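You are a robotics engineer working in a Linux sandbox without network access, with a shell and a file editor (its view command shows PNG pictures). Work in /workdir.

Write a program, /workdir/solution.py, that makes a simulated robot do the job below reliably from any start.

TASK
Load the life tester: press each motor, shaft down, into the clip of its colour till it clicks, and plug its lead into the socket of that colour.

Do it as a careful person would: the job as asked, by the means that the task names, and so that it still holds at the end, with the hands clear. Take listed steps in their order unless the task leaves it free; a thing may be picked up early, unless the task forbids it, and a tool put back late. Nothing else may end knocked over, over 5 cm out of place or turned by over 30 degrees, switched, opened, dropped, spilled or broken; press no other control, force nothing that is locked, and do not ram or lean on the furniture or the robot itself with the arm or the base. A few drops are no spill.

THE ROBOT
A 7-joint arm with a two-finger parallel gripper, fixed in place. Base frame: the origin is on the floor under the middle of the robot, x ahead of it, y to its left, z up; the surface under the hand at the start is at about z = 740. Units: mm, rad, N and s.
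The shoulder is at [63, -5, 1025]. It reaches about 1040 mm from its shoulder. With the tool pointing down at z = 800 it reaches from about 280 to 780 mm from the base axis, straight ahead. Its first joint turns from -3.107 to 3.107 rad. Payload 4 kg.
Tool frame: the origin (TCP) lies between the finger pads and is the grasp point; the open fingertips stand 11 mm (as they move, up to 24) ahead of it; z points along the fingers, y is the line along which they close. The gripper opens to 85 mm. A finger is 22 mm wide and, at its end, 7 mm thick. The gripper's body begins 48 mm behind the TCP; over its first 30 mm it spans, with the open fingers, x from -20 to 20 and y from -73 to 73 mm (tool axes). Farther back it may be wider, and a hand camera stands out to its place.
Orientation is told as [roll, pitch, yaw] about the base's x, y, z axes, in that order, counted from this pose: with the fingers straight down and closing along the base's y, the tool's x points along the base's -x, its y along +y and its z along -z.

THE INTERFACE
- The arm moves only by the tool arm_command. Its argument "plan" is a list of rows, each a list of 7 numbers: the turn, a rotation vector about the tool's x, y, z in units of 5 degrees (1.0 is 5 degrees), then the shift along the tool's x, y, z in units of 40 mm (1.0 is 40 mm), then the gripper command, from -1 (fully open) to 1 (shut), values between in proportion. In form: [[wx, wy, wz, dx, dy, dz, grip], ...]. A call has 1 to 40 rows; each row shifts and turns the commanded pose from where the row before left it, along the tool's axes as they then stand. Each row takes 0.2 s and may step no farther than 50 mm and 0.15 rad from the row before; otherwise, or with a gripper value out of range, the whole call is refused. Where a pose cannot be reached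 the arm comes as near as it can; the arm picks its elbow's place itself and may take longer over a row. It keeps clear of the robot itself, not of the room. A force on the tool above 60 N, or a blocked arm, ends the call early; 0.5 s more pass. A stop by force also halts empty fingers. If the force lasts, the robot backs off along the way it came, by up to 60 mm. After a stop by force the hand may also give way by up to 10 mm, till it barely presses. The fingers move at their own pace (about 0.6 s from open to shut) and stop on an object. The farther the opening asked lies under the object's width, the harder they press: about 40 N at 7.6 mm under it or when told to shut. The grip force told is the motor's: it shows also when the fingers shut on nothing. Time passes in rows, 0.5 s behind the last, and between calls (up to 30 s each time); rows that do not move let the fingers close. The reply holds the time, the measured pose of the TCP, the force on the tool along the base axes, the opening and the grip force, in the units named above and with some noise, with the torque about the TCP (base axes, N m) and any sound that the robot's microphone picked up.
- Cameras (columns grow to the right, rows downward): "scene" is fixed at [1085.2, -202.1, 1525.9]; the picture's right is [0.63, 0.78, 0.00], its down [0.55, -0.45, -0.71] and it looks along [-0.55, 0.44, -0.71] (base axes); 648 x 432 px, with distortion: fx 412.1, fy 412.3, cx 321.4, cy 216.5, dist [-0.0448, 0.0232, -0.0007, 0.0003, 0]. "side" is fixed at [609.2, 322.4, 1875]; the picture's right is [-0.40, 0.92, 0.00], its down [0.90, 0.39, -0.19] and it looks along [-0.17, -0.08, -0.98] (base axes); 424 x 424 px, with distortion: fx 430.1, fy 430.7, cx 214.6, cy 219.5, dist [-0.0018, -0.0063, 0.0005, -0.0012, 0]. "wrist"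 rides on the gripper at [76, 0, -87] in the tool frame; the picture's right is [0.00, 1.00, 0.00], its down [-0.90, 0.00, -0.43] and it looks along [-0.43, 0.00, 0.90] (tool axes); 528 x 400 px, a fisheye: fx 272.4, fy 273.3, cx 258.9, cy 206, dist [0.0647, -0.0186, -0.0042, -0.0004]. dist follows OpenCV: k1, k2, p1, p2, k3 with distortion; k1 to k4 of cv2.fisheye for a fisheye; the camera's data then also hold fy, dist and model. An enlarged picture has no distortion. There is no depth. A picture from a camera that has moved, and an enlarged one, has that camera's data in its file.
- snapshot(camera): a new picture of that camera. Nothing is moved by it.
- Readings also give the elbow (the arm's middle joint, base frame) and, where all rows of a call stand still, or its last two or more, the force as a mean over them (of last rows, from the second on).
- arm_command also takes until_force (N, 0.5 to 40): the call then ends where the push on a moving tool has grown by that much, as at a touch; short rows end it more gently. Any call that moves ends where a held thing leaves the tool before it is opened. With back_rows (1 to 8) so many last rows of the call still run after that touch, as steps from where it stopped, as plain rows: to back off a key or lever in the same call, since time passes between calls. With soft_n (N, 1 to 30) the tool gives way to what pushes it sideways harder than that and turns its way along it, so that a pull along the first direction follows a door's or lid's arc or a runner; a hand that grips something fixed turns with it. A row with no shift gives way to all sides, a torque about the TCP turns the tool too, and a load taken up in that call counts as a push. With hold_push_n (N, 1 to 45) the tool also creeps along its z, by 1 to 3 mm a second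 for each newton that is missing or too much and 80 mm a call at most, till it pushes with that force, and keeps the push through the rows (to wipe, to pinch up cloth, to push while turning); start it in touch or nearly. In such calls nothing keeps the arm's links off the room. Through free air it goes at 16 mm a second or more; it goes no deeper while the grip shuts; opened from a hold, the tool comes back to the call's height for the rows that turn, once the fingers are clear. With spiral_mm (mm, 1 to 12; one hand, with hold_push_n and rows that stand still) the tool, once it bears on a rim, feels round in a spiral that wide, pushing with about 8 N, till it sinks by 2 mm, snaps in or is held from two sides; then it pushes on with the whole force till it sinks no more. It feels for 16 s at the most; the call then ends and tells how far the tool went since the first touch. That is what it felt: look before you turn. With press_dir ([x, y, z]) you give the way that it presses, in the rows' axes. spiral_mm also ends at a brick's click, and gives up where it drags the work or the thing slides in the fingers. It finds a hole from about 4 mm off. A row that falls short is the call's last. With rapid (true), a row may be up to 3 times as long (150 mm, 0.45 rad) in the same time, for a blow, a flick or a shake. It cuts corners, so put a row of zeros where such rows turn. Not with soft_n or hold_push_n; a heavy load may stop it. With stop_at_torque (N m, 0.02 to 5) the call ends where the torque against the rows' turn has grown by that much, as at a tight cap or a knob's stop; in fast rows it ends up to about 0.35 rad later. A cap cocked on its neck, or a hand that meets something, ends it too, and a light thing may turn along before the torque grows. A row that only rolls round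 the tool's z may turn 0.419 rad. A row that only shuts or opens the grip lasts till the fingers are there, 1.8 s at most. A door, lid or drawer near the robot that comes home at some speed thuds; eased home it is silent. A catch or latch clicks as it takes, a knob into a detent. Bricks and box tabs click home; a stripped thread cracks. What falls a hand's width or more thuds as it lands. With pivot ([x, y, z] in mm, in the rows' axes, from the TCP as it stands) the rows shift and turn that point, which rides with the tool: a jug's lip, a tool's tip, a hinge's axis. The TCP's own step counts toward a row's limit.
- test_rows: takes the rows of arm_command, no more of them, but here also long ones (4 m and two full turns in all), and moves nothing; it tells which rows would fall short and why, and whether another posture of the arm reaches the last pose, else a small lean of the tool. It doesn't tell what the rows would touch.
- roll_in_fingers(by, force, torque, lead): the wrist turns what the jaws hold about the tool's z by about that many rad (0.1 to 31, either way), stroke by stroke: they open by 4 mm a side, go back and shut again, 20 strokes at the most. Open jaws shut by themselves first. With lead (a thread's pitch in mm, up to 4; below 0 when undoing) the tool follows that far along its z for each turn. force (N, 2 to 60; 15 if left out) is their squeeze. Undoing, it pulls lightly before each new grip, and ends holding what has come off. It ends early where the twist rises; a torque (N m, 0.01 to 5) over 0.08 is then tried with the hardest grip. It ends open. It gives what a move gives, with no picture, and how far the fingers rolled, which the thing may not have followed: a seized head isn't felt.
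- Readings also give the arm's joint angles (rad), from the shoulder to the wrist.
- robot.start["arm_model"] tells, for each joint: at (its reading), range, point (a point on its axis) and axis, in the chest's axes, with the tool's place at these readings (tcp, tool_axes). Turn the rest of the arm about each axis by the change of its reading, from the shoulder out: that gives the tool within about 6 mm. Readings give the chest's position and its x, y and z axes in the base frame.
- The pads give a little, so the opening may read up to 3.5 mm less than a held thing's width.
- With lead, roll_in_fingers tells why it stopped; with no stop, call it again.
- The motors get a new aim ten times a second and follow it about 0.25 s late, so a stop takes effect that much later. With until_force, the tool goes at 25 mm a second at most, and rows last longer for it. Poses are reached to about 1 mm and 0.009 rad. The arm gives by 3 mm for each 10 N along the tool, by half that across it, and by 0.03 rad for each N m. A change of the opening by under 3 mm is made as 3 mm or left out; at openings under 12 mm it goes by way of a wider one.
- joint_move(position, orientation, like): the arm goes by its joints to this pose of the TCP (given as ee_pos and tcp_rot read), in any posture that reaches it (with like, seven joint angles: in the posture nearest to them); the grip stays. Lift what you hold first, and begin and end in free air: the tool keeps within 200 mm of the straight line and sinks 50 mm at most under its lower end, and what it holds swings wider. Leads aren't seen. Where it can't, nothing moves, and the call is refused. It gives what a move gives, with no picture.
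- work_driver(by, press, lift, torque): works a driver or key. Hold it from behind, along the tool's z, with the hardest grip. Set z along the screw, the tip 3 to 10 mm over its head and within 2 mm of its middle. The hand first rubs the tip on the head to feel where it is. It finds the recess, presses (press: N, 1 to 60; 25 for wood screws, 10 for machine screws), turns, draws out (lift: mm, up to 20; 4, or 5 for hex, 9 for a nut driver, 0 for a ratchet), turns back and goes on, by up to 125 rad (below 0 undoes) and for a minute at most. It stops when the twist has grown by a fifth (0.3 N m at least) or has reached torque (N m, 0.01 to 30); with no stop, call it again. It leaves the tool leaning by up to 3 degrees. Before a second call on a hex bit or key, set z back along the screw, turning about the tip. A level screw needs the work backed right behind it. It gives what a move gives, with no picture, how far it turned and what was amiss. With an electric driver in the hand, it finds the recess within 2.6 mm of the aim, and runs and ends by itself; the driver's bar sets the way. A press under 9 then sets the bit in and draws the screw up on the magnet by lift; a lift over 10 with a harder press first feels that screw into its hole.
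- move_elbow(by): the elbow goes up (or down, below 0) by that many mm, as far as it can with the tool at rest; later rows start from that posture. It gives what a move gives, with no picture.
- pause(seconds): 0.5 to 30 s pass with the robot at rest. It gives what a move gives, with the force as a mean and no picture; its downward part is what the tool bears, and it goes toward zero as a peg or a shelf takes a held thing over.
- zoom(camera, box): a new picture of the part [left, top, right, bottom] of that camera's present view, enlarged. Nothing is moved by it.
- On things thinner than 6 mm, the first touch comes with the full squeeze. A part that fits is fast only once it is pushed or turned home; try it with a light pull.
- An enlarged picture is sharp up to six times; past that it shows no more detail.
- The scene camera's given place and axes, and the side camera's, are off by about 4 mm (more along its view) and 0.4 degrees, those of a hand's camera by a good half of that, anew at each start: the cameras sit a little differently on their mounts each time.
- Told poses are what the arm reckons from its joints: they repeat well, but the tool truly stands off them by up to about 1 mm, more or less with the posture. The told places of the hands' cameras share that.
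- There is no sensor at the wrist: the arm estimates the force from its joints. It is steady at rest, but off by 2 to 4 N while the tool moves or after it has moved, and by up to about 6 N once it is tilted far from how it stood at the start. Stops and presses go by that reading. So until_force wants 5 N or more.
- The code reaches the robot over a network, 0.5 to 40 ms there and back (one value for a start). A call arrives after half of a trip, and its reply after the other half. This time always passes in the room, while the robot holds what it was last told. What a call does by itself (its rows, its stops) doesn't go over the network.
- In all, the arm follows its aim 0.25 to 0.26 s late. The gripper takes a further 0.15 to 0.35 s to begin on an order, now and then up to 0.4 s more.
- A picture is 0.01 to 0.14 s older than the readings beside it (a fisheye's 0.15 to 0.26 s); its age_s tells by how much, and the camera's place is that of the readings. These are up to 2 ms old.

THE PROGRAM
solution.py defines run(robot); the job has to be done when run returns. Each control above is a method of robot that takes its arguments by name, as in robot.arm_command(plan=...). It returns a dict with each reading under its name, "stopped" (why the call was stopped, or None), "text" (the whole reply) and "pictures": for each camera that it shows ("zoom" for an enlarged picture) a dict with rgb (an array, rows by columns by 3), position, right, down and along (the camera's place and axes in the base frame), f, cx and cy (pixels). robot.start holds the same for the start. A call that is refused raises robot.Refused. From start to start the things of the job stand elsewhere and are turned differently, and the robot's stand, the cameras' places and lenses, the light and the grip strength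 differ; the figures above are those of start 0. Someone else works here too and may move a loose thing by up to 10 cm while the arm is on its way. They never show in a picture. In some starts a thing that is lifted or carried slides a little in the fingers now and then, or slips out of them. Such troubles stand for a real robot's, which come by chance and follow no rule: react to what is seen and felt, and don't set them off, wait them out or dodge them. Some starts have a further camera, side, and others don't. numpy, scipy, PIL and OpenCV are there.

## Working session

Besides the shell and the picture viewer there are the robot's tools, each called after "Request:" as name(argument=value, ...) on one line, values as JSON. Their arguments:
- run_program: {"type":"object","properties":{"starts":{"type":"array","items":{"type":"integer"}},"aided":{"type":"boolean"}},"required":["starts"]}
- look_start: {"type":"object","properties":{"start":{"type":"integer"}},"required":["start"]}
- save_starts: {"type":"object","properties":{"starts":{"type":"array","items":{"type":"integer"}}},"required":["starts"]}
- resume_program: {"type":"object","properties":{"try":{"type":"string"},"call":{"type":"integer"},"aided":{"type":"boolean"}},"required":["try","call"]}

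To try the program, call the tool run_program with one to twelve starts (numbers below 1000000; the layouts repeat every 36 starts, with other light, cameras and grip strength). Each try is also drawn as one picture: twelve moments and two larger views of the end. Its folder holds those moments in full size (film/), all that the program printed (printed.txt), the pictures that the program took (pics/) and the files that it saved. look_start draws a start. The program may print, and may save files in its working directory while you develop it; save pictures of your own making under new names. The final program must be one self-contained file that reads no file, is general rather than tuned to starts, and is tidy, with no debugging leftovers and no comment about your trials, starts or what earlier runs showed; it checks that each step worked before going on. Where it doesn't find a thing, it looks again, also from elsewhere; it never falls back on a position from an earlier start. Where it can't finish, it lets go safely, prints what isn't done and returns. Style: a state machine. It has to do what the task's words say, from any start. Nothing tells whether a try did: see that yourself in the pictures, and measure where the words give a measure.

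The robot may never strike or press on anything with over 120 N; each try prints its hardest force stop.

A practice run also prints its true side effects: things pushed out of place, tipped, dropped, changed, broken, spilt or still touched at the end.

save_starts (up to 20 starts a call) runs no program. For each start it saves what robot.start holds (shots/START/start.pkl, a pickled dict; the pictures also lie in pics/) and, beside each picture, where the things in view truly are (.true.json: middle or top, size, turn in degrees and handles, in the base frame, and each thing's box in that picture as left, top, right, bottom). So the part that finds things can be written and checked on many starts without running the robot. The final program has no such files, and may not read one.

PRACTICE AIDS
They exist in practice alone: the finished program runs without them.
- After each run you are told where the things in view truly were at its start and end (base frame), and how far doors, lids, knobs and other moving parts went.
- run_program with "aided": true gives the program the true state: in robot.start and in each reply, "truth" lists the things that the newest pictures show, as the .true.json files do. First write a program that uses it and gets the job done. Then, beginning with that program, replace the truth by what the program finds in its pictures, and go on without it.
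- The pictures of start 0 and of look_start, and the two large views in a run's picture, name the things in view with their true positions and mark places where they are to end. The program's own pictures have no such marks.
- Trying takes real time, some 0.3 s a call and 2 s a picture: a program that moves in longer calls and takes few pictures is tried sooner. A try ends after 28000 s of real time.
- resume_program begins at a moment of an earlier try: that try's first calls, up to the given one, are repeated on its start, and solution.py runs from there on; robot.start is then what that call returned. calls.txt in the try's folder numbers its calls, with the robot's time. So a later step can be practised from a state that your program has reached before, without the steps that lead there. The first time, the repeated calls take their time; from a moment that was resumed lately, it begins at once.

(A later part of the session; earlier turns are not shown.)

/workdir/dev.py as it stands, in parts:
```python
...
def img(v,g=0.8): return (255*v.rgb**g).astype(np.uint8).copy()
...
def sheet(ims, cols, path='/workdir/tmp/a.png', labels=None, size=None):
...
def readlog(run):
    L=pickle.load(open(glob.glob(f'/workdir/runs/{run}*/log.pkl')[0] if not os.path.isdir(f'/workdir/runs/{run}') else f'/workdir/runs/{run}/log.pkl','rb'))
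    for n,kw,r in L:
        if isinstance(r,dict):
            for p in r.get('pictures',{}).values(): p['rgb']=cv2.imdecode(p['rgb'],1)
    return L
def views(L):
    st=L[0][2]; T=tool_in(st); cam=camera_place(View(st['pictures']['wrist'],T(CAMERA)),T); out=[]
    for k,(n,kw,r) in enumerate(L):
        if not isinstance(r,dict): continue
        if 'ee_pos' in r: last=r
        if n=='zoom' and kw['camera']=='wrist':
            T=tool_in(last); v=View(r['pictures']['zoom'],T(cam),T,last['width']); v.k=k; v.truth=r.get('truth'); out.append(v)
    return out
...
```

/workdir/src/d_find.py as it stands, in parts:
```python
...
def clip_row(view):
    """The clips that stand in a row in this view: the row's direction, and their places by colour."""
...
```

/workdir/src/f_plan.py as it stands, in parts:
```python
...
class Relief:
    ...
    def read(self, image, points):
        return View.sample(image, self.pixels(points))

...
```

```bash
cd /workdir && cat src/f_plan.py src/z_log.py; cat lg.sh p.py c.py dev.py
```

```text
# ---------------------------------------------------------------- the bench

class Tester:
    """The tester's pose, and where along it the clip and the socket of each colour are."""

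    def __init__(self, pose, clips, sockets):
        self.pose, self.clips, self.sockets = pose, clips, sockets

    def clip(self, colour):
        return self.pose.nudged([0, self.clips[colour], 0, 0, 0, 0])

    def socket(self, colour):
        return self.pose.nudged([FACE, self.sockets[colour], SOCKET_HEIGHT - RIM_HEIGHT, 0, 0, 0])

    def seated(self, colour):
        return self.clip(colour) * stood(CAP_HOME)

    def in_lane(self, colour, points):
        """Which points lie on the strip before a clip where its lead is to be laid."""
        x, y, _ = np.moveaxis(self.clip(colour).local(points), -1, 0)
        return (-225 < x) & (x < FACE) & (np.abs(y) < 55)

    def distance(self, points):
        """How far from its case these points lie, seen from above; below 0 over it."""
        (x, y, _), local = CASE, self.pose.local(points)
        return np.maximum(np.abs(local[..., 0] - np.mean(x)) - np.ptp(x) / 2, np.abs(local[..., 1]) - y[1])

    @property
    def parts(self):
        return [self.pose(block(*CASE))] + [self.clip(colour)(CLIP) for colour in COLOURS]


class Relief:
    """How high things stand over the bench round the tester, as the pictures last showed it."""

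    CELL, SIZE, CORNER = 2.0, (380, 640), (-400, -640, -RIM_HEIGHT)
    FOOT, PLUG, RACK, MOTOR, BIN = 6, 13, 21, 26, 85

    def __init__(self, tester):
        self.tester, self.frame = tester, tester.pose.nudged([*self.CORNER, 0, 0, 0])
        self.cells = self.frame(self.CELL * grid(*map(range, self.SIZE))).reshape(*self.SIZE, 3)
        self.heights, self.leads = np.zeros(self.SIZE), np.zeros(self.SIZE, np.float32)
        self.layers = []

    def pixels(self, points):
        return self.frame.local(points)[..., 1::-1] / self.CELL

    def read(self, image, points):
        return View.sample(image, self.pixels(points))

    def footprint(self, corners):
        mask = np.zeros(self.SIZE, np.uint8)
        return cv2.fillConvexPoly(mask, cv2.convexHull((16 * self.pixels(corners)).astype(np.int32)), 1, shift=4) > 0

    def note(self, view):
        def wide(mask, size):
            return cv2.morphologyEx(np.uint8(mask), cv2.MORPH_OPEN, view.disc(size))

        corners = self.pixels(view.at_height(grid((0, view.size[0]), (0, view.size[1]))[:, :2], BENCH))
        low, high = (np.clip(end, 0, self.SIZE[::-1]).astype(int) for end in (corners.min(0), corners.max(0)))
        if (high <= low).any():
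            return
        window = np.s_[low[1]:high[1], low[0]:high[0]]
        cells = self.cells[window]
        hidden = cv2.dilate(view.mask_of(self.tester.parts) | view.hand_mask, view.disc(5))
        white, bright = view.paint("white") > 0.5, np.max([view.paint(colour) for colour in HUES], 0) > 0.5
        kinds = {self.FOOT: wide(view.paint("black") > 0.6, 5), self.PLUG: wide(white, 6), self.RACK: wide(white, 20),
                 self.MOTOR: wide(bright, 4.5), self.BIN: wide(bright, 28)}
        heights = [height * view.sample(mask & (hidden == 0), view.project(cells + UP * min(height - 2, 20)))
                   for height, mask in kinds.items()]
        seen = view.shows(cells) & (view.sample(hidden, view.project(cells)) == 0)
        self.heights[window][seen] = np.max(heights, 0)[seen]
        self.leads[window][seen] = view.sample(view.paint("lead"), view.project(cells + UP * 3))[seen] > 0.4

    def prepare(self, own, motors, seated):
        """Works out the distances to all that stands about, but for the thing with the corners `own`."""
        heights = self.heights.copy()
        for corners in motors:
            heights[self.footprint(corners)] = self.MOTOR
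        heights[self.footprint(own)] = 0
        for corners in self.tester.parts + seated:
            mask = self.footprint(corners)
            heights[mask] = np.maximum(heights[mask], round(corners[:, 2].max() - BENCH))
        self.layers = []
        for height in np.unique(heights)[1:]:
            outside, inside = (cv2.distanceTransform(np.uint8(mask), cv2.DIST_L2, 3)
                               for mask in (heights < height, heights >= height))
            self.layers.append((height, (outside - inside - np.sign(outside - inside) / 2) * self.CELL))

    def clearance(self, stations, opening):
        """How much room the hand has at each station; room below it counts double."""
        stations = np.array(stations)
        points = hand_points(opening) @ axes_at(stations).transpose(0, 2, 1) + stations[:, None, :3]
        pixels, z = self.pixels(points), points[..., 2] - BENCH
        gaps = [np.maximum(View.sample(distances, pixels), 2 * (z - height)).min(1) for height, distances in self.layers]
        return np.min(gaps + [2 * z.min(1) + 2], 0)

    def room(self, points):
        """The distance from each of a table of points to the nearest thing."""
        return self.read(self.layers[0][1], points)

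    def leads_under(self, stations, opening, width):
        """About how many mm of lead lie under the fingertips as they close at each station."""
        sweep = grid(np.arange(-11, 11.1, 2), np.r_[-opening / 2 - 6:-width / 2:2, opening / 2 + 6:width / 2:-2], [fingertip(width) - 2])
        stations = np.array(stations)
        return 1.3 * self.read(self.leads, sweep @ axes_at(stations).transpose(0, 2, 1) + stations[:, None, :3]).sum(1)


# ---------------------------------------------------------------- planning

# A grip names where the pads' ends reach to along a thing, how far they go past its axis, and the tool's angles to it.
Grip = namedtuple("Grip", "width opening along bite skew roll tilt")
Plan = namedtuple("Plan", "cost grip path posture")
ROOM = 2.0


def grasp_at(thing, grip):
    """The station for this grip on a lying thing, or None where the bench is in the way."""
    frame = Rot.from_euler("ZY", [thing.heading, -np.arcsin(thing.R[2, 0])]).as_matrix()
    R, untilted = (frame @ axes_at([0, 0, 0, grip.skew, grip.roll, tilt]) for tilt in (grip.tilt, 0))
    ahead, down = untilted[:, 0] * np.sign(np.cos(grip.skew)), untilted[:, 2]
    tip = np.array([(x, 0, fingertip(grip.width) + z) for x, z in PAD_TIP]) @ R.T
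    place = thing([grip.along, 0, 0]) - ahead * (tip @ ahead).max() + down * (grip.bite - (tip @ down).max())
    lowest = min((hand_points(width) @ R[2]).min() for width in (grip.width, grip.opening)) + place[2]
    back = max(BENCH + 2.8 - lowest, 0) / -down[2]
    return station_of(Pose(place - back * down, R), thing.heading + grip.skew) if grip.bite - back > 1.5 else None


def on_cap(clip, height, grip, heading):
    """The station for a grip on the cap of a motor that stands so high."""
    return station_with(clip.p + UP * (height - grip.along), (heading, 0, grip.tilt), [0, 0, fingertip(grip.width)])


def approach(grasp):
    return [at_height(grasp, TRAVEL_HEIGHT + 40 * abs(np.sin(grasp[5]))), grasp]


def windings(start, heading):
    """The ways to turn from one heading to another, by at most about two thirds of a turn."""
    short = wrap(heading - start)
    return [start + by for by in (short, short - np.sign(short) * 2 * np.pi) if abs(by) < 4.4]


def shaft_down(held, heading):
    """The tool's angles that stand a held motor on its shaft."""
    return heading, 0, np.arctan2(-held.R[0, 0], held.R[2, 0])


def nose_level(held, heading):
    """The tool's angles that hold a plug level, with the camera behind it."""
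    return heading, 0, np.arctan2(-held.R[2, 0], -held.R[0, 0])


class Planner:
    """Chooses grips and paths that keep clear of things and within the arm's reach."""

    def __init__(self, joints, tester, relief):
        self.joints, self.tester, self.relief = joints, tester, relief

    def grasps(self, thing, grips, failed):
        """Of these grips, those that have room: each with its cost and station, the cheapest first."""
        options = [(cost, grip, grasp_at(thing, grip)) for cost, grip in grips]
        options = [option for option in options if option[2] is not None]
        rated = []
        for opening in {grip.opening for _, grip, _ in options}:
            costs, some, stations = zip(*(option for option in options if option[1].opening == opening))
            rooms = self.relief.clearance(stations, opening)
            leads = self.relief.leads_under(stations, opening, some[0].width)
            rated += [(cost + 0.3 * max(7 - room, 0) + 0.03 * lead + 2 * failed[grip[2:]], grip, station)
                      for cost, grip, station, room, lead in zip(costs, some, stations, rooms, leads) if room > ROOM]
        return sorted(rated, key=lambda option: option[0])

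    def best(self, options):
        """The cheapest of these (cost, grip, path) that the arm can follow."""
        options = sorted(options, key=lambda option: option[0])[:120]
        for k in range(0, len(options), 40):
            spare, postures = self.joints.rate([path for _, _, path in options[k:k + 40]])
            plans = [Plan(cost + 6 * max(0.35 - left, 0), grip, path, posture)
                     for (cost, grip, path), left, posture in zip(options[k:], spare, postures) if left > SPARE]
            if plans:
                return min(plans, key=lambda plan: plan.cost)
        return None

    def carry_height(self, place):
        """A height at which the hanging plug clears what may lie on the way from or to a place."""
        return BENCH + (350 if self.tester.pose.local(place)[0] > -120 else 290)

    def pick_up(self, grasps):
        """The best way to take a motor by one of these grasps and to lift it till its plug hangs free."""
        options = []
        for (cost, grip, grasp), lean in product(grasps, (1, 0)):
            inward = -0.2 * ramp(np.linalg.norm(grasp[:2]), 600, 950) * grasp[:3] * [1, 1, 0]
            free = at_height(shifted(grasp, inward), BENCH + 270) * [1, 1, 1, 1, lean, lean]
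            path = [*approach(grasp), shifted(grasp, UP * 70), free, at_height(free, self.carry_height(grasp[:3]) + 10)]
            options.append((cost + 0.3 * (1 - lean), grip, path))
        return self.best(options)

    def to_clip(self, colour, grip, held, done_side):
        """Lays the plug flat before the tester, with the lead trailing, and swings the motor upright over its clip."""
        clip, options = self.tester.clip(colour), []
        for lean in (-1.3, -1.05, -0.8, 0.8, 1.05, 1.3):
            laying, standing = (clip.heading, 0, 0), shaft_down(held, clip.heading + lean - np.sign(lean) * np.pi)
            stops = [(-200, self.carry_height(clip.p) - clip.p[2], laying), (-200, 155, laying), (-100, 75, laying),
                     (-30, 75, standing), (0, 52, standing), (0, CAP_LOOSE, standing)]
            path = [station_with(clip([x, 0.0006 * x * self.tester.clips[colour], z]), angles, held.p) for x, z, angles in stops]
            options.append((1.5 * abs(abs(lean) - 1.05) + (lean * done_side < 0), grip, path))
        rooms = self.relief.clearance([path[-1] for _, _, path in options], grip.opening)
        return self.best([option for option, room in zip(options, rooms) if room > ROOM + 1])

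    def by_the_cap(self, motor, tilt, failed):
        grips = [(2 * abs(tilt - 0.72) + 0.03 * (38 - opening), Grip(2 * MOTOR_RADIUS, opening, 16, 8.8, 0, 0, tilt))
                 for opening in (38, 32)]
        return self.pick_up(self.grasps(motor, grips, failed))

    def stand_motor(self, colour, motor, failed, done_side):
        """The two legs that bring a motor to its clip."""
        takes = filter(None, (self.by_the_cap(motor, tilt, failed) for tilt in (0.55, 0.72, 0.88)))
        legs = [(take, self.to_clip(colour, take.grip, pose_at(take.path[1]).inverse() * motor, done_side)) for take in takes]
        return min((pair for pair in legs if pair[1]), key=lambda pair: pair[0].cost + pair[1].cost, default=None)

    def press_motor(self, colour, stroke):
        """Takes a standing motor from above, with its lead between the fingers, and turns it by a stroke."""
        clip, options = self.tester.clip(colour), []
        for tilt, side in product((0, 0.15, 0.3), (0, np.pi)):
            grip = Grip(2 * MOTOR_RADIUS, 36, 12, 0, side, 0, tilt * np.cos(side))
            start, end = (on_cap(clip, CAP_LOOSE, grip, clip.heading + side + by) for by in (-stroke / 2, stroke / 2))
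            options.append((4 * tilt + 0.2 * side, grip, [*approach(start), end]))
        return self.best(options)

    def free_places(self, near, waiting):
        """Level poses on the bench that leave room for a motor and its lead, with their costs."""
        places = self.tester.pose(grid(np.arange(-190, 70, 30), np.arange(-440, 441, 40), [MOTOR_RADIUS - RIM_HEIGHT]))
        poses = [upright(p, heading_of(p) + side) for p in places for side in (-2.0, -1.5, 1.5, 2.0)
                 if 400 < np.linalg.norm(p[:2]) < 640]
        around, behind = (np.array([pose(strip) for pose in poses])
                          for strip in (grid((-30, 0, 30), (-20, 0, 20)), grid(np.arange(-170, -40, 20), (-10, 10))))
        rooms = np.minimum(self.relief.room(around).min(1), self.tester.distance(around).min(1) - 25)
        leads = cv2.blur(self.relief.leads, (13, 13))
        costs = (0.1 * np.maximum(35 - rooms, 0) + 0.06 * np.maximum(15 - self.relief.room(behind).min(1), 0)
                 + 3 * self.relief.read(leads, around).sum(1) + self.relief.read(leads, behind).sum(1)
                 + 0.002 * np.linalg.norm(around[:, 4] - near, axis=1)
                 + 1.5 * np.any([self.tester.in_lane(other, around) for other in waiting] + [around[..., 2] < 0], (0, 2)))
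        good = (k for k in np.argsort(costs)[:20] if self.by_the_cap(poses[k], 0.72, Counter()))
        return [(costs[k], poses[k]) for k in list(islice(good, 6)) or np.argsort(costs)[:6]]

    def shift_motor(self, motor, failed, waiting):
        """The two legs that take a motor in any way and lay it down in the open, with its lead drawn out behind it."""
        grips = [(2.5 * abs(skew) + 3 * abs(roll) + abs(tilt) + 0.05 * abs(along - 25) + 0.03 * (38 - opening),
                  Grip(2 * MOTOR_RADIUS, opening + 14 * abs(skew), along, 6, skew + side, roll, tilt))
                 for skew, side, roll, tilt, along, opening
                 in product((0, -0.5, 0.5), (0, np.pi), (0, -0.25, 0.25), (0, -0.4, 0.4, -0.75, 0.75), (19, 25, 33), (38, 32))]
        grasps = self.grasps(motor, grips, failed)
        take = self.pick_up([next(o for o in grasps if o[1][4:] == angles) for angles in {grip[4:] for _, grip, _ in grasps}])
        if not take:
            return None
        held, options = pose_at(take.path[1]).local(motor.p), []
        for (cost, place), lean in product(self.free_places(motor.p, waiting), (1, 0)):
            angles = np.array([place.heading + take.grip.skew, *take.path[1][4:]])
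            stops = [(-130, self.carry_height(place.p) - BENCH, lean), (-130, 200, lean), (0, 24, 1), (0, MOTOR_RADIUS, 1)]
            path = [station_with(place([x, 0, z - MOTOR_RADIUS]), angles * [1, share, share], held) for x, z, share in stops]
            options.append((cost + 0.3 * (1 - lean), take.grip, path))
        put = self.best(options)
        return put and (take, put)

    def insert_plug(self, colour, plug, failed, loop_side):
        """Takes a plug from above and turns it toward its socket, best with its lead looping to that side."""
        socket, options = self.tester.socket(colour), []
        grips = [(2 * abs(tilt) + 0.05 * (27 - opening), Grip(PLUG_WIDTH, opening, -5, 3.2, np.pi, 0, tilt))
                 for tilt in (0, -0.2, -0.4) for opening in (27, 21)]
        for cost, grip, grasp in self.grasps(plug, grips, failed):
            held = pose_at(grasp).inverse() * plug
            for heading in windings(grasp[3], socket.heading + np.pi):
                ends = [station_with(socket([x, 0, z]), nose_level(held, heading), held.p)
                        for x, z in ((-55, 8), (-18, 0), (0, 0))]
                price = 0.3 * abs(heading - grasp[3]) + 0.7 * ((heading - grasp[3]) * loop_side < 0)
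                options.append((cost + price, grip, [*approach(grasp), shifted(grasp, UP * 30), *ends]))
        return self.best(options)

    def push_plug(self, plug):
        """Takes a plug that sticks in its socket."""
        grips = [(abs(tilt), Grip(PLUG_WIDTH, 27, -6, 3.2, np.pi, 0, tilt)) for tilt in (0, -0.2, -0.4)]
        return self.best([(cost, grip, approach(grasp_at(plug, grip))) for cost, grip in grips])

    def shift_plug(self, colour, plug, failed):
        """Takes a plug in any way and lays it down in the open before its socket."""
        options, places = [], self.tester.socket(colour)(grid((-110, -85), (0, -25, 25)))
        place = places[self.relief.room(places[None]).clip(0, 35).argmax()]
        grips = [(abs(tilt) + 2 * abs(skew) + 0.05 * abs(along) + 0.05 * (27 - opening),
                  Grip(PLUG_WIDTH, opening, along, 3, skew + side, 0, tilt))
                 for side, skew, tilt, along, opening in product((0, np.pi), (0, -0.4, 0.4), (0, -0.4, 0.4), (0, -10, 12), (27, 21))]
        for cost, grip, grasp in self.grasps(plug, grips, failed)[:30]:
            held = pose_at(grasp).local(plug([-10, 0, 0]))
            for heading in windings(grasp[3], self.tester.pose.heading + np.pi + grip.skew):
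                end = station_with([*place[:2], BENCH + 9], (heading, *grasp[4:]), held)
                high = max(grasp[2] + 25, BENCH + 60)
                path = [*approach(grasp), at_height(grasp, high), at_height(end, high), end]
                options.append((cost + 0.3 * abs(heading - grasp[3]), grip, path))
        return self.best(options)


import pickle as _pk, traceback as _tb
_LOG=[]; _TXT=[]
np.set_printoptions(precision=1,suppress=True,linewidth=250,legacy='1.25')
def dbg(*a): _TXT.append(f'[{len(_LOG)-1}] '+' '.join(str(x) for x in a))
class _Spy:
    def __init__(s,r): s.r=r; s.start=r.start; s.Refused=r.Refused; _LOG.append(('start',{},_strip(r.start)))
    def __getattr__(s,name):
        def call(**kw):
            try: out=getattr(s.r,name)(**kw)
            except s.r.Refused as e:
                _LOG.append((name,kw,'REFUSED '+str(e))); dbg('REFUSED',name,str(e)[:150]); raise
            _LOG.append((name,kw,_strip(out)))
            ex=[l for l in out.get('text','').split('\n') if l.startswith(('heard','stopped')) or 'out of reach' in l]
            if ex: dbg('  !',' | '.join(ex).replace('; the commanded pose is now the measured one',' (=)')[:200])
            return out
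        return call
def _strip(r):
    r=dict(r)
    if 'pictures' in r: r['pictures']={k:dict(p,rgb=cv2.imencode('.png',np.asarray(p['rgb'],np.uint8))[1]) for k,p in r['pictures'].items()}
    return r
_run=run
def run(robot):
    s=_Spy(robot)
    try: _run(s)
    except Exception: dbg(_tb.format_exc()); print('CRASH',_tb.format_exc()[-300:])
    finally:
        _pk.dump(_LOG,open('log.pkl','wb')); open('log.txt','w').write('\n'.join(_TXT)+'\n')
        print('calls',len(_LOG),'setbacks',[t.split('SETBACK ')[1] for t in _TXT if 'SETBACK' in t][:12])
def TRUTH(name):
    for n,kw,r in _LOG[::-1]:
        if isinstance(r,dict) and r.get('truth'):
            return [(t['centre'],t.get('yaw')) for t in r['truth'] if t['name'].startswith(name)]
#!/bin/bash
# lg.sh RUN [regex]
grep -v '^\[.*\] >' /workdir/runs/$1*/log.txt | grep -E "${2:-.}" | sed 's/; the commanded pose now lies on the row.*//; s/stopped in row/stop/; s/the force on the tool changed by as much as was asked/F/; s/array//g; s/  */ /g; s/\[ /[/g' | cut -c1-${3:-130}
exec(open('/workdir/dev.py').read())
ks=[int(k) for k in sys.argv[2:]]
pics(sys.argv[1],ks,cols=min(len(ks),4),size=440)
exec(open('/workdir/dev.py').read())
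L=readlog(sys.argv[1])
for k in range(int(sys.argv[2]),min(int(sys.argv[3])+1,len(L))):
    n,kw,r=L[k]
    if isinstance(r,dict) and 'ee_pos' in r:
        print(k,n[:5],len(kw.get('plan',[])),{a:b for a,b in kw.items() if a in('until_force','hold_push_n')},r['time'],station_of(tool_in(r)),r['width'],r.get('mean force',r['ft_force']),r.get('the tool went since the first touch',''),[l for l in r['text'].split('\n') if l.startswith('heard')] or '',(r['stopped'] or '')[:50])
    else: print(k,n)
import pickle, glob, os, sys, json, time
from PIL import Image
for _f in sorted(glob.glob('/workdir/src/[a-y]_*.py')): exec(compile(open(_f).read(),_f,'exec'))
np.set_printoptions(precision=2,suppress=True,linewidth=200)
LAY=list(range(16))+[52]+list(range(17,36))
def load(s): return pickle.load(open(f'/workdir/shots/{s}/start.pkl','rb'))
def tool_of(r): return Pose(r['ee_pos'],Rot.from_euler('xyz',r['tcp_rot']).as_matrix()@np.diag([-1.,1,-1]))
def img(v,g=0.8): return (255*v.rgb**g).astype(np.uint8).copy()
def show(v,shape,pose,im=None,col=(255,0,255),k=1):
    im=img(v) if im is None else im
    pts=seen_outline(v,shape,pose)[0]
    for u in v.project(pose(pts)) if len(pts) else []:
        cv2.circle(im,tuple(np.round(((u+.5)*k-.5)*16).astype(int)),12,col,-1,cv2.LINE_AA,4)
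    return im
def sheet(ims, cols, path='/workdir/tmp/a.png', labels=None, size=None):
    if size: ims=[cv2.resize(i,(size,int(size*i.shape[0]/i.shape[1])),interpolation=cv2.INTER_AREA) for i in ims]
    h=max(i.shape[0] for i in ims); w=max(i.shape[1] for i in ims)
    rows=(len(ims)+cols-1)//cols
    out=np.zeros((rows*h,cols*w,3),np.uint8)
    for k,i in enumerate(ims):
        r,c=divmod(k,cols); out[r*h:r*h+i.shape[0],c*w:c*w+i.shape[1]]=i
        if labels is not None:
            for col,t in (((0,0,0),3),((255,255,0),1)): cv2.putText(out,str(labels[k]),(c*w+3,r*h+14),cv2.FONT_HERSHEY_SIMPLEX,0.45,col,t,cv2.LINE_AA)
    Image.fromarray(out).save(path)
def readlog(run):
    L=pickle.load(open(glob.glob(f'/workdir/runs/{run}*/log.pkl')[0] if not os.path.isdir(f'/workdir/runs/{run}') else f'/workdir/runs/{run}/log.pkl','rb'))
    for n,kw,r in L:
        if isinstance(r,dict):
            for p in r.get('pictures',{}).values(): p['rgb']=cv2.imdecode(p['rgb'],1)
    return L
def views(L):
    st=L[0][2]; T=tool_in(st); cam=camera_place(View(st['pictures']['wrist'],T(CAMERA)),T); out=[]
    for k,(n,kw,r) in enumerate(L):
        if not isinstance(r,dict): continue
        if 'ee_pos' in r: last=r
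        if n=='zoom' and kw['camera']=='wrist':
            T=tool_in(last); v=View(r['pictures']['zoom'],T(cam),T,last['width']); v.k=k; v.truth=r.get('truth'); out.append(v)
    return out
def dbg(*a): pass
def pics(run,ks,cols=4,size=420,g=0.8):
    L=readlog(run); ims=[];labs=[]
    for k in ks:
        while k<len(L) and not (isinstance(L[k][2],dict) and 'zoom' in L[k][2].get('pictures',{})): k+=1
        if k<len(L): ims.append((255*(L[k][2]['pictures']['zoom']['rgb']/255)**g).astype(np.uint8)); labs.append(f'{run} {k}')
    sheet(ims,cols,labels=labs,size=size)
```

```bash
cd /workdir && ./lg.sh 020_start10; echo; ./lg.sh 020_start0 | head -230; ls runs/020_start0 runs/020_start0/film
```

```text
[6] tester [(([601.1, 319.9, 810.9]), 0.7868, 1.0), (([599.8, 319.4, 810.4]), 0.7854, 1.0)]
[9] sockets [0 1 2 3 4 5] [0.6 0.6 0.5 0.6 0.6 0.5]
[27] motor black [712.4 -5.6 752.3] (([709.7, -17.9, 752.4]), 0.6)
[27] plan black 5 1.6 [32. 16. 8.8 0. 0. 0.6] turn 0.0 lean -2.54
[30] hover [-0.6 -1.7 0.4] 752.8 pitch -0.0 roll -0.0 0.65
[32] down [-0.2 -0.1 0. ] [2.7 2.1 2.6]
[33] width 24.3
[41] in_fingers 0.4 0.4 [0. 0. 0.]
[41] stand [-0.1 -0.1 0.1] -0.0 clip [-1.9 -2.4 1.2] 0.96
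[44] ! stop 9: F
[44] sunk [-0.1 0.1 -2.8] [-0.3 2.4 -0.5]
[45] sunk [-0.2 0.2 -7.8] [-0.1 2.6 7.9]
[51] in clip [-0.6 -1.2 -0.5] 20.5 0.53 twist -2.09 (0, 0, 0.0)
[54] width 24.7 [0.4 1.6 0.5]
[58] width 24.7 [-0.1 0.2 -0. ]
[63] ! heard: snap
[63] push [711.1 208.9 853.8] [-10.3 -1.8 29.8] ['snap']
[63] push [711.1 208.9 853.8] [-10.3 -1.8 29.8] ['snap']
[67] eased [711.1 208.7 853.9] [-0.2 1.1 5.1] ['snap']
[67] pressed 19.9 ['snap']
[70] truth []
[74] plug black (([-140.6, -27.3, -62.5]), -0.12, -1.54) 0.87
[74] plan black 6 0.9 [27. -5. 3.2 3.1 0. 0. ] turn -3.0 lean 0.0
[77] hover [-0.6 0.2 0. ] 748.3 pitch 0.0 roll 1.57 0.71
[79] down [-0.2 -1. -0.4] [-0.9 0.6 2.7]
[80] width 12.2
[83] SETBACK black plug on edge 27.0
[87] plug black (([-151. , -28. , -62.6]), -0.11, -1.52) 0.86
[87] plan black 6 0.9 [27. -5. 3.2 3.1 0. 0. ] turn -3.0 lean 0.0
[90] hover [0.3 0.3 1.1] 748.2 pitch 0.0 roll 1.56 0.7
[94] in clip [-0.9 -0.6 0.3] 18.5 0.67 twist 3.4 (0, 0, 0.0)
[97] width 24.7 [0.1 1.2 0.8]
[101] width 24.7 [0. 1. 0.2]
[105] width 24.7 [-0.1 0.2 1.2]
[108] pressed 23.1 ['click']
[111] truth []
[115] plug black (([-135.3, -30.6, -62.4]), -0.07, -1.52) 0.87
[115] plan black 6 0.9 [27. -5. 3.2 3.1 0. 0. ] turn -3.1 lean 0.0
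[118] hover [0.3 0.1 0.6] 748.2 pitch 0.0 roll 1.57 0.7
[120] down [0.1 0.2 -0.6] [1. 0.1 3.1]
[121] width 12.2
[124] SETBACK black plug on edge 27.0
[128] plug black (([-134.9, -31. , -62.6]), -0.15, -1.52) 0.85
[128] plan black 6 0.9 [27. -5. 3.2 3.1 0. 0. ] turn -3.0 lean 0.0
[131] hover [-0.1 -0.5 -1.3] 747.4 pitch 0.0 roll 1.57 0.71
[135] in clip [-0.7 -0.5 0.2] 18.5 0.66 twist 3.4 (0, 0, 0.0)
[138] width 24.7 [-1.3 -0.4 1. ]
[142] width 24.7 [1.3 -0.3 0.3]
[146] width 24.7 [0.5 0.6 0.1]
[149] pressed 22.7 ['click']
[152] truth []
[156] plug black (([-132.2, -31.9, -62.6]), -0.11, -1.51) 0.85
[156] plan black 6 0.9 [27. -5. 3.2 3.1 0. 0. ] turn -3.0 lean 0.0
[159] hover [-0.3 0.4 -1.5] 748.4 pitch 0.0 roll 1.57 0.7
[161] down [0.2 -0.6 -0.1] [0. 0.4 2.2]
[162] width 12.2
[165] SETBACK black plug on edge 27.0
[169] motor orange [242.5 494.7 752.3] (([254.4, 489.6, 752.9]), 0.71)
[169] plan orange 5 0.4 [38. 16. 8.8 0. 0. 0.7] turn 0.0 lean -1.11
[172] hover [-1.4 -2.5 -0.5] 752.3 pitch 0.01 roll 0.0 0.75
[174] down [-0.3 -0.2 -0.6] [-0.6 -1.6 1.6]
[175] width 24.7
[183] in_fingers 0.58 0.58 [0.8 0. 0.7]
[183] stand [0.9 -0. -0. ] -0.018 clip [-1.4 -2.2 1. ] 0.98
[186] sunk [-0.5 0.5 -7.2] [-1.6 0.8 4.4]
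[186] sunk [-0.5 0.5 -7.2] [-1.6 0.8 4.4]
[192] in clip [-0.6 -1. 1. ] 18.5 0.73 twist -2.09 (0, 0, 0.0)
[195] width 24.7 [0.9 0.5 1. ]
[199] width 24.7 [-0.4 1.3 0.7]
[204] ! heard: snap
[204] push [666.8 252.8 853.9] [-9.1 -2.9 29.1] ['snap']
[204] push [666.8 252.8 853.9] [-9.1 -2.9 29.1] ['snap']
[208] eased [666.9 252.8 853.9] [0.5 1.3 4.7] ['snap']
[208] pressed 18.4 ['snap']
[211] truth [([667.0, 252.0, 810.0], 59.0)]
[215] plug orange (([-177.7, -11.5, -64.4]), -0.47, 0.02) 0.92
[215] plan orange 6 0.8 [27. -5. 3.2 3.1 0. 0. ] turn -2.7 lean 0.0
[218] hover [-0.4 -0. 0.4] 746.5 pitch 0.0 roll 0.0 0.8
[220] down [-0.6 0.3 -0.3] [0.4 -0.7 1.9]
[221] width 14.8
[225] in_fingers 0.57 0.57 [0. -0. -1.]
[225] insert [-0. 0.3 -0.4] -0.004 socket [0.5 -1.3 -0.2] 0.92
[228] ! stop 9: F
[228] entered [2. -0.5 0.5] [-1.3 -0.3 -0.3]
[229] ! heard: snap | stop 13: F
[229] push [629.8 215. 788.2] [-3.2 -2.8 5.3] ['snap']
[229] push [629.8 215. 788.2] [-3.2 -2.8 5.3] ['snap']
[229] eased [629.8 215. 788.2] [-3.2 -2.8 5.3] ['snap']
[229] entered [8.9 -0.1 -0.8] [-3.2 -2.8 5.3]
[231] truth [([634.0, 219.0, 767.0], 135.0)] ['snap']
[235] motor blue [773.4 -41. 752.3] (([780.5, -50.7, 752.4]), 0.73)
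[235] plan blue 5 0.9 [38. 25. 6. 0. 0. -0.4] turn 0.0 lean -1.75
[238] hover [0.3 -0.9 1.8] 754.2 pitch -0.04 roll -0.0 0.59
[240] down [-0.7 0.4 -0.5] [-1.7 1.1 2. ]
[241] width 24.7
[244] REFUSED joint_move it found no way there; nothing moved
[255] motor blue [540.8 189.4 752.3] (([534.5, 204.3, 752.1]), 0.7)
[255] plan blue 5 0.1 [38. 16. 8.8 0. 0. 0.7] turn 0.0 lean 1.13
[258] hover [-0.2 -0.1 0.3] 752.4 pitch -0.12 roll -0.0 0.75
[260] down [-0.4 -0.3 0.2] [-3.2 -0.7 0.8]
[261] width 24.7
[269] in_fingers 0.05 0.21 [6.8 -0. 3.6]
[269] stand [6.3 -0.2 5.8] -0.216 clip [-1.6 -2. 0.5] 1.0
[272] ! stop 7: F
[272] sunk [0.2 0.1 2.3] [-0.2 2.7 0.3]
[273] ! stop 3: it sank and bears again, or is held from two sides (=)
[273] sunk [5.7 0.5 -11.1] [-1.3 1.8 7. ]
[279] in clip [-3.8 -2.3 0.2] 20.5 0.18 twist -2.09 (0, 0, 0.0)
[282] width 0.0 [-0.5 0.3 2.7]
[284] SETBACK blue no motor in the clip 36.1
[288] motor blue [538.5 193. 752.3] None
[315] SETBACK blue not found 36.1
[316] REFUSED joint_move it found no way there; nothing moved
[318] REFUSED joint_move it found no way there; nothing moved
[319] REFUSED joint_move it found no way there; nothing moved
[320] REFUSED joint_move it found no way there; nothing moved
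[321] REFUSED joint_move it found no way there; nothing moved
[322] REFUSED joint_move it found no way there; nothing moved
[323] REFUSED joint_move it found no way there; nothing moved
[324] REFUSED joint_move it found no way there; nothing moved
[325] REFUSED joint_move it found no way there; nothing moved
[327] motor blue [1313.4 93.1 752.3] (([1444.8, 81.5, 752.4]), 0.34)
[328] REFUSED joint_move it found no way there; nothing moved
[329] REFUSED joint_move it found no way there; nothing moved
[330] REFUSED joint_move it found no way there; nothing moved
[331] REFUSED joint_move it found no way there; nothing moved
[332] REFUSED joint_move it found no way there; nothing moved
[333] REFUSED joint_move it found no way there; nothing moved
[334] REFUSED joint_move it found no way there; nothing moved
[336] REFUSED joint_move it found no way there; nothing moved
[338] REFUSED joint_move it found no way there; nothing moved
[340] motor blue [1438.8 71.2 752.3] (([1399.8, 156.6, 752.8]), 0.38)
[341] REFUSED joint_move it found no way there; nothing moved
[342] REFUSED joint_move it found no way there; nothing moved
[344] REFUSED joint_move it found no way there; nothing moved
[345] REFUSED joint_move it found no way there; nothing moved
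[346] REFUSED joint_move it found no way there; nothing moved
[348] REFUSED joint_move it found no way there; nothing moved
[349] REFUSED joint_move it found no way there; nothing moved
[350] REFUSED joint_move it found no way there; nothing moved
[352] REFUSED joint_move it found no way there; nothing moved
[354] motor blue [1400. 168.5 752.3] (([1423.2, 52.9, 752.4]), 0.34)
[355] REFUSED joint_move it found no way there; nothing moved
[356] REFUSED joint_move it found no way there; nothing moved
[357] REFUSED joint_move it found no way there; nothing moved
[358] REFUSED joint_move it found no way there; nothing moved
[359] REFUSED joint_move it found no way there; nothing moved
[360] REFUSED joint_move it found no way there; nothing moved
[361] REFUSED joint_move it found no way there; nothing moved
[362] REFUSED joint_move it found no way there; nothing moved
[364] REFUSED joint_move it found no way there; nothing moved
[366] motor blue [1418.6 41.8 752.3] (([1430.4, 140.7, 752.7]), 0.41)
[390] SETBACK blue not found 36.1
[393] motor green [396. 327.5 752.3] (([410.4, 322.1, 752.5]), 0.73)
[393] plan green 5 0.9 [38. 16. 8.8 0. 0. 0.7] turn 0.0 lean -1.19
[396] hover [-0.6 -1.4 0.2] 752.7 pitch 0.01 roll 0.0 0.73
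[398] down [-0.3 -0.1 -0.1] [-1.1 -1. 3.7]
[399] width 24.3
[407] in_fingers 0.43 0.43 [-0.6 0. 2.2]
[407] stand [-0.2 -0.3 0.1] 0.003 clip [-1.7 -2.2 0.9] 1.0
[410] sunk [0.1 0.5 -7.4] [-1.6 1.3 6.5]
[410] sunk [0.1 0.5 -7.4] [-1.6 1.3 6.5]
[416] in clip [-0.8 -1.4 -0.2] 20.5 0.59 twist -2.09 (0, 0, 0.0)
[419] width 24.7 [0.1 -0.2 1.8]
[423] width 24.7 [0. 0.3 1.8]
[428] ! heard: snap | stop 15: F
[428] push [578.4 340.7 853.8] [-1.5 0.3 4.5] ['snap']
[428] push [578.4 340.7 853.8] [-1.5 0.3 4.5] ['snap']
[428] eased [578.4 340.7 853.8] [-1.5 0.3 4.5] ['snap']
[428] pressed 19.5 ['snap']
[431] truth [([579.0, 340.0, 810.0], 17.0)]
[435] plug green (([-157. , -4.2, -64.2]), 0.08, -0.0) 0.91
[435] plan green 6 1.0 [27. -5. 3.2 3.1 0. 0. ] turn -3.2 lean 0.0
[438] hover [-0.1 0.4 0.4] 746.8 pitch 0.01 roll -0.0 0.79
[440] down [-0.6 -0.2 -0.4] [0.3 0.4 2.2]
[441] width 14.8
[443] ! stop 11: the held thing left the tool (=)
[446] SETBACK green dropped 27.0
[450] plug green (([-139.9, -18.2, -64.5]), 0.53, -0.01) 0.94
[450] plan green 6 1.1 [27. -5. 3.2 3.1 0. 0. ] turn -3.7 lean 0.0
[453] hover [0.4 -0.3 0.4] 746.3 pitch 0.07 roll -0.0 0.78
[455] down [-0. 0.2 -0.1] [-0.6 1.1 3.3]
[456] width 14.8
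[458] ! stop 20: the held thing left the tool (=)
[461] SETBACK green dropped 27.0
[465] plug green (([-83.7, -46.6, -61.6]), 1.66, 0.49) 0.71
[468] plug green (([-82.9, -46.6, -61.3]), 1.66, -0.81) 0.75
[468] plan green 6 1.4 [27. -5. 3.2 3.1 0. 0. ] turn 1.5 lean 0.0
[471] hover [1.7 -0.4 0.6] 748.5 pitch 0.0 roll 0.47 0.66
[473] down [-0.1 -0.2 0. ] [-0.9 0.9 1.9]
[474] width 15.6
[478] in_fingers 0.22 0.38 [2. 0. -7.]
[478] insert [1.1 0.4 -5.1] 0.006 socket [-2.3 -0. -0.3] 0.98
[481] ! stop 8: F
[481] entered [2.7 -0.4 0.1] [-1.6 -2. 1. ]
[482] push [537.1 299.2 789.6] [-27.5 -20.3 6.1] []
[487] ! stop 2: the arm was blocked (=)
[487] push [538.3 300.2 788.7] [-3.8 -2.6 3.3] []
[487] eased [538.3 300.2 788.7] [-3.8 -2.6 3.3] []
[487] entered [6.3 -0.6 -7.2] [-3.8 -2.6 3.3]
[489] in_fingers 0.27 0.7 [-4.4 -0.1 3.1]
[489] insert [-5.1 -0.2 4.7] 0.151 socket [-2.2 -0.1 -0.4] 0.99
[492] ! stop 9: F
[492] entered [3.1 -0.4 -0.5] [-1.6 0.2 0.4]
[493] ! stop 3: it sank and bears again, or is held from two sides (=)
[493] entered [3.7 0. -0.7] [-8. -5.1 1.8]
[494] ! stop 10: F
[494] push [541.9 304.5 790.9] [-4.1 -2.4 1.3] []
[506] push [542.2 304.7 791.9] [-33.2 -22.3 1.5] []
[510] eased [541.6 304.3 790.7] [-5.1 -3.3 0.7] []
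[510] entered [4.5 -0.3 -0.4] [-5.1 -3.3 0.7]
[512] in_fingers 0.64 0.64 [-1.5 -0. 3.3]
[512] insert [-0.1 0.1 -0.2] -0.004 socket [-2.2 0.1 -0.2] 0.99
[515] ! stop 10: F
[515] entered [3.2 -0.5 -0.9] [-1.9 -1.6 -0.6]
[516] ! stop 3: it sank and bears again, or is held from two sides (=)
[516] entered [4.7 0. -0.9] [-6.2 -6.9 0.1]
[517] ! stop 9: F
[517] push [542. 304.8 791. ] [-3.8 -3.3 0.5] []
[529] push [542.3 304.8 792. ] [-32.6 -22.7 2.8] []
[533] eased [541.7 304.5 790.8] [-5.2 -4.2 2.8] []
[533] entered [4.1 0.1 -1. ] [-5.2 -4.2 2.8]
[538] SETBACK green dropped 27.0
[540] REFUSED joint_move it found no way there; nothing moved
[542] REFUSED joint_move it found no way there; nothing moved
[544] REFUSED joint_move it found no way there; nothing moved
[545] REFUSED joint_move it found no way there; nothing moved
[547] REFUSED joint_move it found no way there; nothing moved
[549] REFUSED joint_move it found no way there; nothing moved
[552] motor yellow [-53.4 551.2 752.3] (([-6.5, 646.4, 752.3]), 0.29)
runs/020_start0:
calls.txt
film
film.png
log.pkl
log.txt
pics
printed.txt
solution.py

runs/020_start0/film:
00_0s.png
01_56s.png
02_142s.png
03_231s.png
04_365s.png
05_561s.png
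06_868s.png
07_1087s.png
08_1344s.png
09_1656s.png
10_2147s.png
11_2607s.png
```

```bash
cd /workdir && ./lg.sh 020_start0 | grep -v REFUSED | sed -n '190,330p' | cut -c1-120; echo ------; ./lg.sh 020_start9 'in_fingers|stand|sunk|SETBACK|in clip|plug |hover.*roll -?[01]\.[1-9]' 110
```

```text
[558] hover [-1.3 0.2 0.4] 753.0 pitch -0.02 roll -0.0 0.64
[560] down [0.4 -0.5 1.1] [-0.4 0.1 0.9]
[561] width 24.3
[573] motor yellow [550.3 112.6 752.3] (([542.9, 104.9, 752.2]), 0.53)
[573] plan yellow 5 0.1 [38. 16. 8.8 0. 0. 0.7] turn 0.0 lean 0.9
[576] hover [-0.9 -0.3 -1.2] 751.0 pitch 0.02 roll -0.0 0.42
[578] down [0.1 0.3 -0.6] [-3.2 -1.5 0.5]
[579] width 24.7
[587] in_fingers 0.29 0.42 [1.7 -0. -7.3]
[587] stand [1.6 -0.1 -8.8] 0.048 clip [0.4 -1.5 0.9] 0.88
[590] sunk [0.1 0.7 -9.2] [3.3 0.2 5.3]
[590] sunk [0.1 0.7 -9.2] [3.3 0.2 5.3]
[596] in clip [-0.9 -0.5 0.8] 18.5 0.37 twist 2.09 (0, 0, 0.0)
[599] width 0.0 [-1.2 0.4 0.8]
[601] SETBACK yellow no motor in the clip 36.1
[605] motor yellow [544.3 93. 752.3] None
[611] motor yellow [445.8 297.9 752.3] None
[620] SETBACK yellow not found 36.1
[633] motor yellow [-53.7 550.6 752.3] None
[666] SETBACK yellow not found 36.1
[669] motor red [442.2 693.3 752.3] (([444.1, 704.7, 752.6]), 0.73)
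[669] plan red 5 1.0 [38. 25. 6. 0. 0. -0.4] turn 0.0 lean 0.65
[672] hover [0.5 0.6 1. ] 753.6 pitch -0.08 roll 0.0 0.61
[674] down [0.3 -0.5 0.1] [1.5 1. 1.6]
[675] width 24.3
[687] motor red [307. 519.7 752.3] (([288.3, 513.7, 752.6]), 0.72)
[687] plan red 5 0.0 [38. 16. 8.8 0. 0. 0.7] turn 0.0 lean 1.93
[690] hover [-0.9 0.6 -1.2] 751.4 pitch 0.01 roll -0.0 0.72
[692] down [-0.4 0.5 0.4] [0.8 2.2 2. ]
[693] width 24.7
[701] in_fingers 0.15 0.59 [4.9 -0. -1. ]
[701] stand [4.5 -0.4 0.4] 0.004 clip [0.7 -1.4 1.1] 0.86
[704] ! stop 8: F
[704] sunk [0.2 0.3 1.1] [3.1 -1.5 4.4]
[705] ! stop 3: it sank and bears again, or is held from two sides (=)
[705] sunk [-0.6 -2.1 -6.1] [2.5 -1.2 9.9]
[711] in clip [-1.1 -0.5 0.6] 20.5 0.43 twist 2.09 (0, 0, 0.0)
[714] width 24.7 [-0.2 0.3 2.4]
[718] width 25.1 [-0.4 0.2 1.2]
[723] push [490.7 430.5 854.9] [-7.3 -6.6 33.2] []
[726] push [490.9 430.7 854.7] [-10.5 -10.1 45.2] []
[730] eased [490.5 429.4 855. ] [-1.1 0.1 5.5] []
[730] pressed 19.9 []
[733] truth [([492.0, 428.0, 812.0], 48.0)]
[733] SETBACK red no click 36.5
[737] in clip [-1.5 -0.8 0. ] 20.5 0.66 twist 0.0 (0, 0, 0.0)
[740] width 24.7 [-0. 0.5 1.6]
[745] ! stop 15: F
[745] push [490.5 429. 855.4] [-1.4 2.3 5.4] []
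[755] push [490.6 429.5 854.7] [-10.6 -7. 46.1] []
[759] eased [490.8 428.8 855.2] [-1.6 2.2 5.6] []
[759] pressed 20.7 []
[762] truth [([492.0, 428.0, 812.0], 48.0)]
[766] seen red 20.0 0.76 -1.8 0.0
[766] SETBACK red no click 36.5
[769] in clip [-1.1 -0.8 1.2] 18.5 0.63 twist 0.0 (0, 0, 0.0)
[772] width 24.7 [-0.5 1.3 1.7]
[777] ! stop 14: F
[777] push [490.5 428.3 855.3] [0.3 1. 2.9] []
[787] push [490.5 428.8 854.5] [-11.7 -8.8 45.3] []
[791] eased [490.3 428.4 854.9] [-1.3 2. 5.2] []
[791] pressed 19.2 []
[794] truth [([492.0, 428.0, 812.0], 46.0)]
[798] seen red 19.5 0.79 3.2 0.01
[801] plug red (([-86.4, 25.9, -62.9]), -1.65, 1.55) 0.83
[801] plan red 6 1.1 [27. -5. 3.2 3.1 0. 0. ] turn -1.5 lean 0.0
[804] hover [-0.8 0.5 1.9] 748.1 pitch 0.0 roll 1.57 0.79
[806] down [-1. -0. -0.7] [0.4 0.8 1.6]
[807] width 12.2
[810] SETBACK red plug on edge 27.0
[814] plug black (([-130.5, -36.2, -62.6]), -0.13, -1.49) 0.87
[814] plan black 6 0.9 [27. -5. 3.2 3.1 0. 0. ] turn -3.0 lean 0.0
[817] hover [-0.2 0.1 0. ] 748.1 pitch 0.0 roll 1.57 0.7
[821] in clip [-0.8 -0.7 0.3] 18.5 0.58 twist 3.4 (0, 0, 0.0)
[824] width 24.7 [-0.6 -0.1 2.6]
[825] ! heard: pop
[828] width 24.7 [-0.2 0.2 2.2]
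[832] width 23.9 [-0.4 1.5 2.5]
[837] ! heard: snap
[837] push [711. 209.1 853.6] [-8.9 -2.3 28.5] ['click', 'pop', 'snap']
[837] push [711. 209.1 853.6] [-8.9 -2.3 28.5] ['click', 'pop', 'snap']
[841] eased [710.2 209.4 853.7] [0.3 1.8 4. ] ['click', 'pop', 'snap']
[841] pressed 18.9 ['click', 'pop', 'snap']
[844] truth []
[848] plug black (([-88.1, -47.1, -63.3]), 0.04, 1.56) 0.67
[851] plug black (([-88. , -47.1, -62.7]), 0.04, 1.53) 0.89
[851] plan black 6 1.0 [27. -5. 3.2 3.1 0. 0. ] turn -3.2 lean 0.0
[854] hover [-0.3 0.1 0.1] 748.0 pitch 0.01 roll 1.56 0.68
[856] down [0.1 -0.5 0.5] [1.7 0.7 2.8]
[857] width 12.2
[860] SETBACK black plug on edge 27.0
[864] plug black (([-84.4, -52.4, -62.8]), 0.07, 1.57) 0.73
[867] plug black (([-84.4, -52.3, -62.7]), 0.06, 1.55) 0.85
[867] plan black 6 1.0 [27. -5. 3.2 3.1 0. 0. ] turn -3.2 lean 0.0
[870] hover [0.6 0.1 0.2] 747.9 pitch 0.05 roll 1.57 0.68
[874] in clip [-0.6 -0.3 0.2] 18.5 0.53 twist 3.4 (0, 0, 0.0)
[877] width 23.9 [0.3 0.7 1.3]
[878] ! heard: pop
[881] width 24.7 [1.1 1.1 0.8]
[885] width 24.7 [-0.6 0.6 1.6]
[890] ! heard: snap
[890] push [710.1 210.5 853.6] [-9.3 -3. 29.3] ['click', 'pop', 'snap']
[890] push [710.1 210.5 853.6] [-9.3 -3. 29.3] ['click', 'pop', 'snap']
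[894] eased [710.5 210.3 853.6] [0.2 2.4 5.1] ['click', 'pop', 'snap']
[894] pressed 18.9 ['click', 'pop', 'snap']
[895] ! stop 1: the held thing left the tool (=)
[897] truth []
[901] plug black None 0
[904] plug black None 0
[907] plug black (([-29.8, -67.4, -63.8]), 0.59, 1.56) 0.77
[910] plug black (([-33.3, -70. , -62.9]), 0.58, 1.52) 0.62
[910] plan black 5 1.2 [27. 12. 3. 0. 0. -0.4] turn -0.6 lean 0.0
[913] hover [-8.4 -0.7 0.6] 747.3 pitch 0.59 roll -1.56 0.63
[914] SETBACK black missed 27.4
[918] plug black None 0
[921] plug black None 0
[924] plug black None 0
[927] plug black (([-34.4, -69.2, -62.8]), 0.57, 1.56) 0.33
[930] plug black (([-32.9, -67.7, -63. ]), 0.58, 1.52) 0.61
[930] plan black 5 1.2 [27. 12. 3. 3.1 0. 0.4] turn -0.6 lean -3.14
[933] hover [2.5 -0.3 -2.6] 746.9 pitch 0.03 roll 1.51 0.63
[935] down [0.1 0. 0.3] [1.2 2.4 2.3]
[936] width 12.2
[938] ! heard: pop
[945] plug black (([-132.2, 8.3, -62.7]), -0.17, 1.51) 0.84
[945] plan black 6 0.9 [27. -5. 3.2 3.1 0. 0. ] turn -3.0 lean 0.0
[948] hover [-0.6 0.1 -2.1] 747.8 pitch 0.14 roll 1.57 0.7
[950] down [0.3 -0.1 1.1] [0.1 1.3 1.3]
[951] width 12.2
[954] SETBACK black plug on edge 27.0
[958] plug green (([-81.3, -35.5, -64.5]), 2.5, -0.01) 0.82
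[958] plan green 6 1.3 [27. -5. 3.2 3.1 0. -0.2] turn 0.6 lean 0.0
[961] hover [0.3 0. 0.1] 746.1 pitch 0.01 roll -0.0 0.82
[963] down [-0.5 -0.2 -0.3] [0.8 1.7 3. ]
[964] width 14.8
[968] in_fingers 0.64 0.64 [0.2 -0. -1. ]
[968] insert [-0.2 0.1 -0.3] 0.002 socket [-2.1 -1. -0.5] 0.86
[971] ! stop 9: F
[971] entered [2.1 -0.5 -0.3] [0.1 0.3 2.9]
[972] ! heard: snap | stop 15: F
[972] push [538.2 299.9 788.1] [-1.4 -2.3 4. ] ['snap']
------
[59] in_fingers 0.33 0.35 [-0.6 -0. 2.2]
[59] stand [-0.3 -0.4 1. ] -0.013 clip [-0.2 0.3 0.2] 1.0
[62] sunk [0.1 0.1 -7.4] [-3.5 -0.6 1. ]
[62] sunk [0.1 0.1 -7.4] [-3.5 -0.6 1. ]
[68] in clip [-0.6 -0.1 0.8] 18.5 0.66 twist 2.09 (0, 0, 0.0)
[87] plug red (([-148.8, 16.8, -64.4]), -1.14, 0.0) 0.91
[97] in_fingers 0.5 0.52 [-6.6 -0. -4. ]
[125] SETBACK yellow not found 26.7
[160] in_fingers 0.54 0.54 [0.5 -0. -0.9]
[160] stand [0.7 -0.1 0.4] -0.002 clip [-0.4 -0.1 0.5] 0.98
[163] sunk [0.1 -0.6 -7.4] [-4.5 -1. 1.9]
[163] sunk [0.1 -0.6 -7.4] [-4.5 -1. 1.9]
[169] in clip [-0.5 -0.5 1.5] 18.5 0.61 twist 2.09 (0, 0, 0.0)
[191] plug yellow (([-162.8, 8. , -64.3]), -0.23, 0.01) 0.89
[201] in_fingers 0.6 0.6 [0. -0. -1.]
[228] in_fingers 0.32 0.33 [0.8 0. 2.1]
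[228] stand [1.1 0.3 -0.1] 0.005 clip [-0.2 0.1 0.5] 1.0
[231] sunk [-0.1 -0.2 -7.4] [-4.4 -0.7 3.6]
[231] sunk [-0.1 -0.2 -7.4] [-4.4 -0.7 3.6]
[237] in clip [-0.5 -0.2 0.8] 18.5 0.67 twist 2.09 (0, 0, 0.0)
[256] plug green (([-152.9, 1.7, -64.5]), -0.32, 0.02) 0.92
[266] in_fingers 0.46 0.49 [-3.9 -0. -6.7]
[293] in_fingers 0.5 0.5 [-0. -0. -0.]
[293] stand [0.2 -0.1 0.2] -0.005 clip [-0.3 0. 0.5] 1.0
[296] sunk [0.2 -0.5 -7.6] [-5.4 -1.5 3.2]
[296] sunk [0.2 -0.5 -7.6] [-5.4 -1.5 3.2]
[302] in clip [-0.6 -0. 0.9] 18.5 0.63 twist 2.09 (0, 0, 0.0)
[321] plug blue (([-150.2, 27.8, -64.3]), 0.79, -0.03) 0.93
[331] in_fingers 0.46 0.46 [-1. 0. 1.]
[355] in_fingers 0.55 0.55 [0.1 -0. 1.4]
[355] stand [0.1 -0.2 -0.2] 0.006 clip [-0.2 0.3 0.6] 1.0
[358] sunk [0.1 -0.3 -7.6] [-4.7 -1.7 2.3]
[358] sunk [0.1 -0.3 -7.6] [-4.7 -1.7 2.3]
[364] in clip [-0.7 -0.1 1. ] 18.5 0.68 twist 2.09 (0, 0, 0.0)
[383] plug orange (([-121.5, 11.6, -64.5]), 1.56, 0.01) 0.93
[393] in_fingers 0.49 0.52 [1. 0. -2.]
[437] in_fingers 0.34 0.34 [0.7 0. -0.8]
[437] stand [0.4 -0.4 -0.5] 0.011 clip [0.3 -0.1 0.8] 1.0
[440] sunk [0.2 -0.2 -8.3] [0.8 -3.6 3.8]
[440] sunk [0.2 -0.2 -8.3] [0.8 -3.6 3.8]
[446] in clip [-0.2 -0.7 0.8] 18.5 0.63 twist -2.09 (0, 0, 0.0)
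[465] plug black (([-158. , -3.2, -64.5]), 1.04, -0.0) 0.88
[475] in_fingers 0.4 0.46 [-8.8 -0. -0.9]
```

```bash
cd /workdir && python p.py 020_start0 258 269 279 288 && cp tmp/a.png tmp/b.png && python - <<'E'
exec(open('/workdir/dev.py').read())
L=readlog('020_start10'); V=views(L)
sheet([img(v) for v in V[:8]],4,size=400,labels=[v.k for v in V[:8]])
for v in V[:8]:
    r=clip_row(v); print(v.k, r and list(r[1]))
E
```

```text
3 ['red', 'orange', 'green', 'blue', 'black']
6 ['red', 'orange', 'green', 'blue', 'black']
9 ['red', 'orange', 'green', 'blue', 'black']
12 ['red', 'orange', 'green', 'blue', 'black']
15 ['red', 'orange', 'green', 'blue', 'black']
18 ['red', 'orange', 'green', 'blue', 'black']
21 None
24 ['orange', 'green', 'blue', 'black']
```

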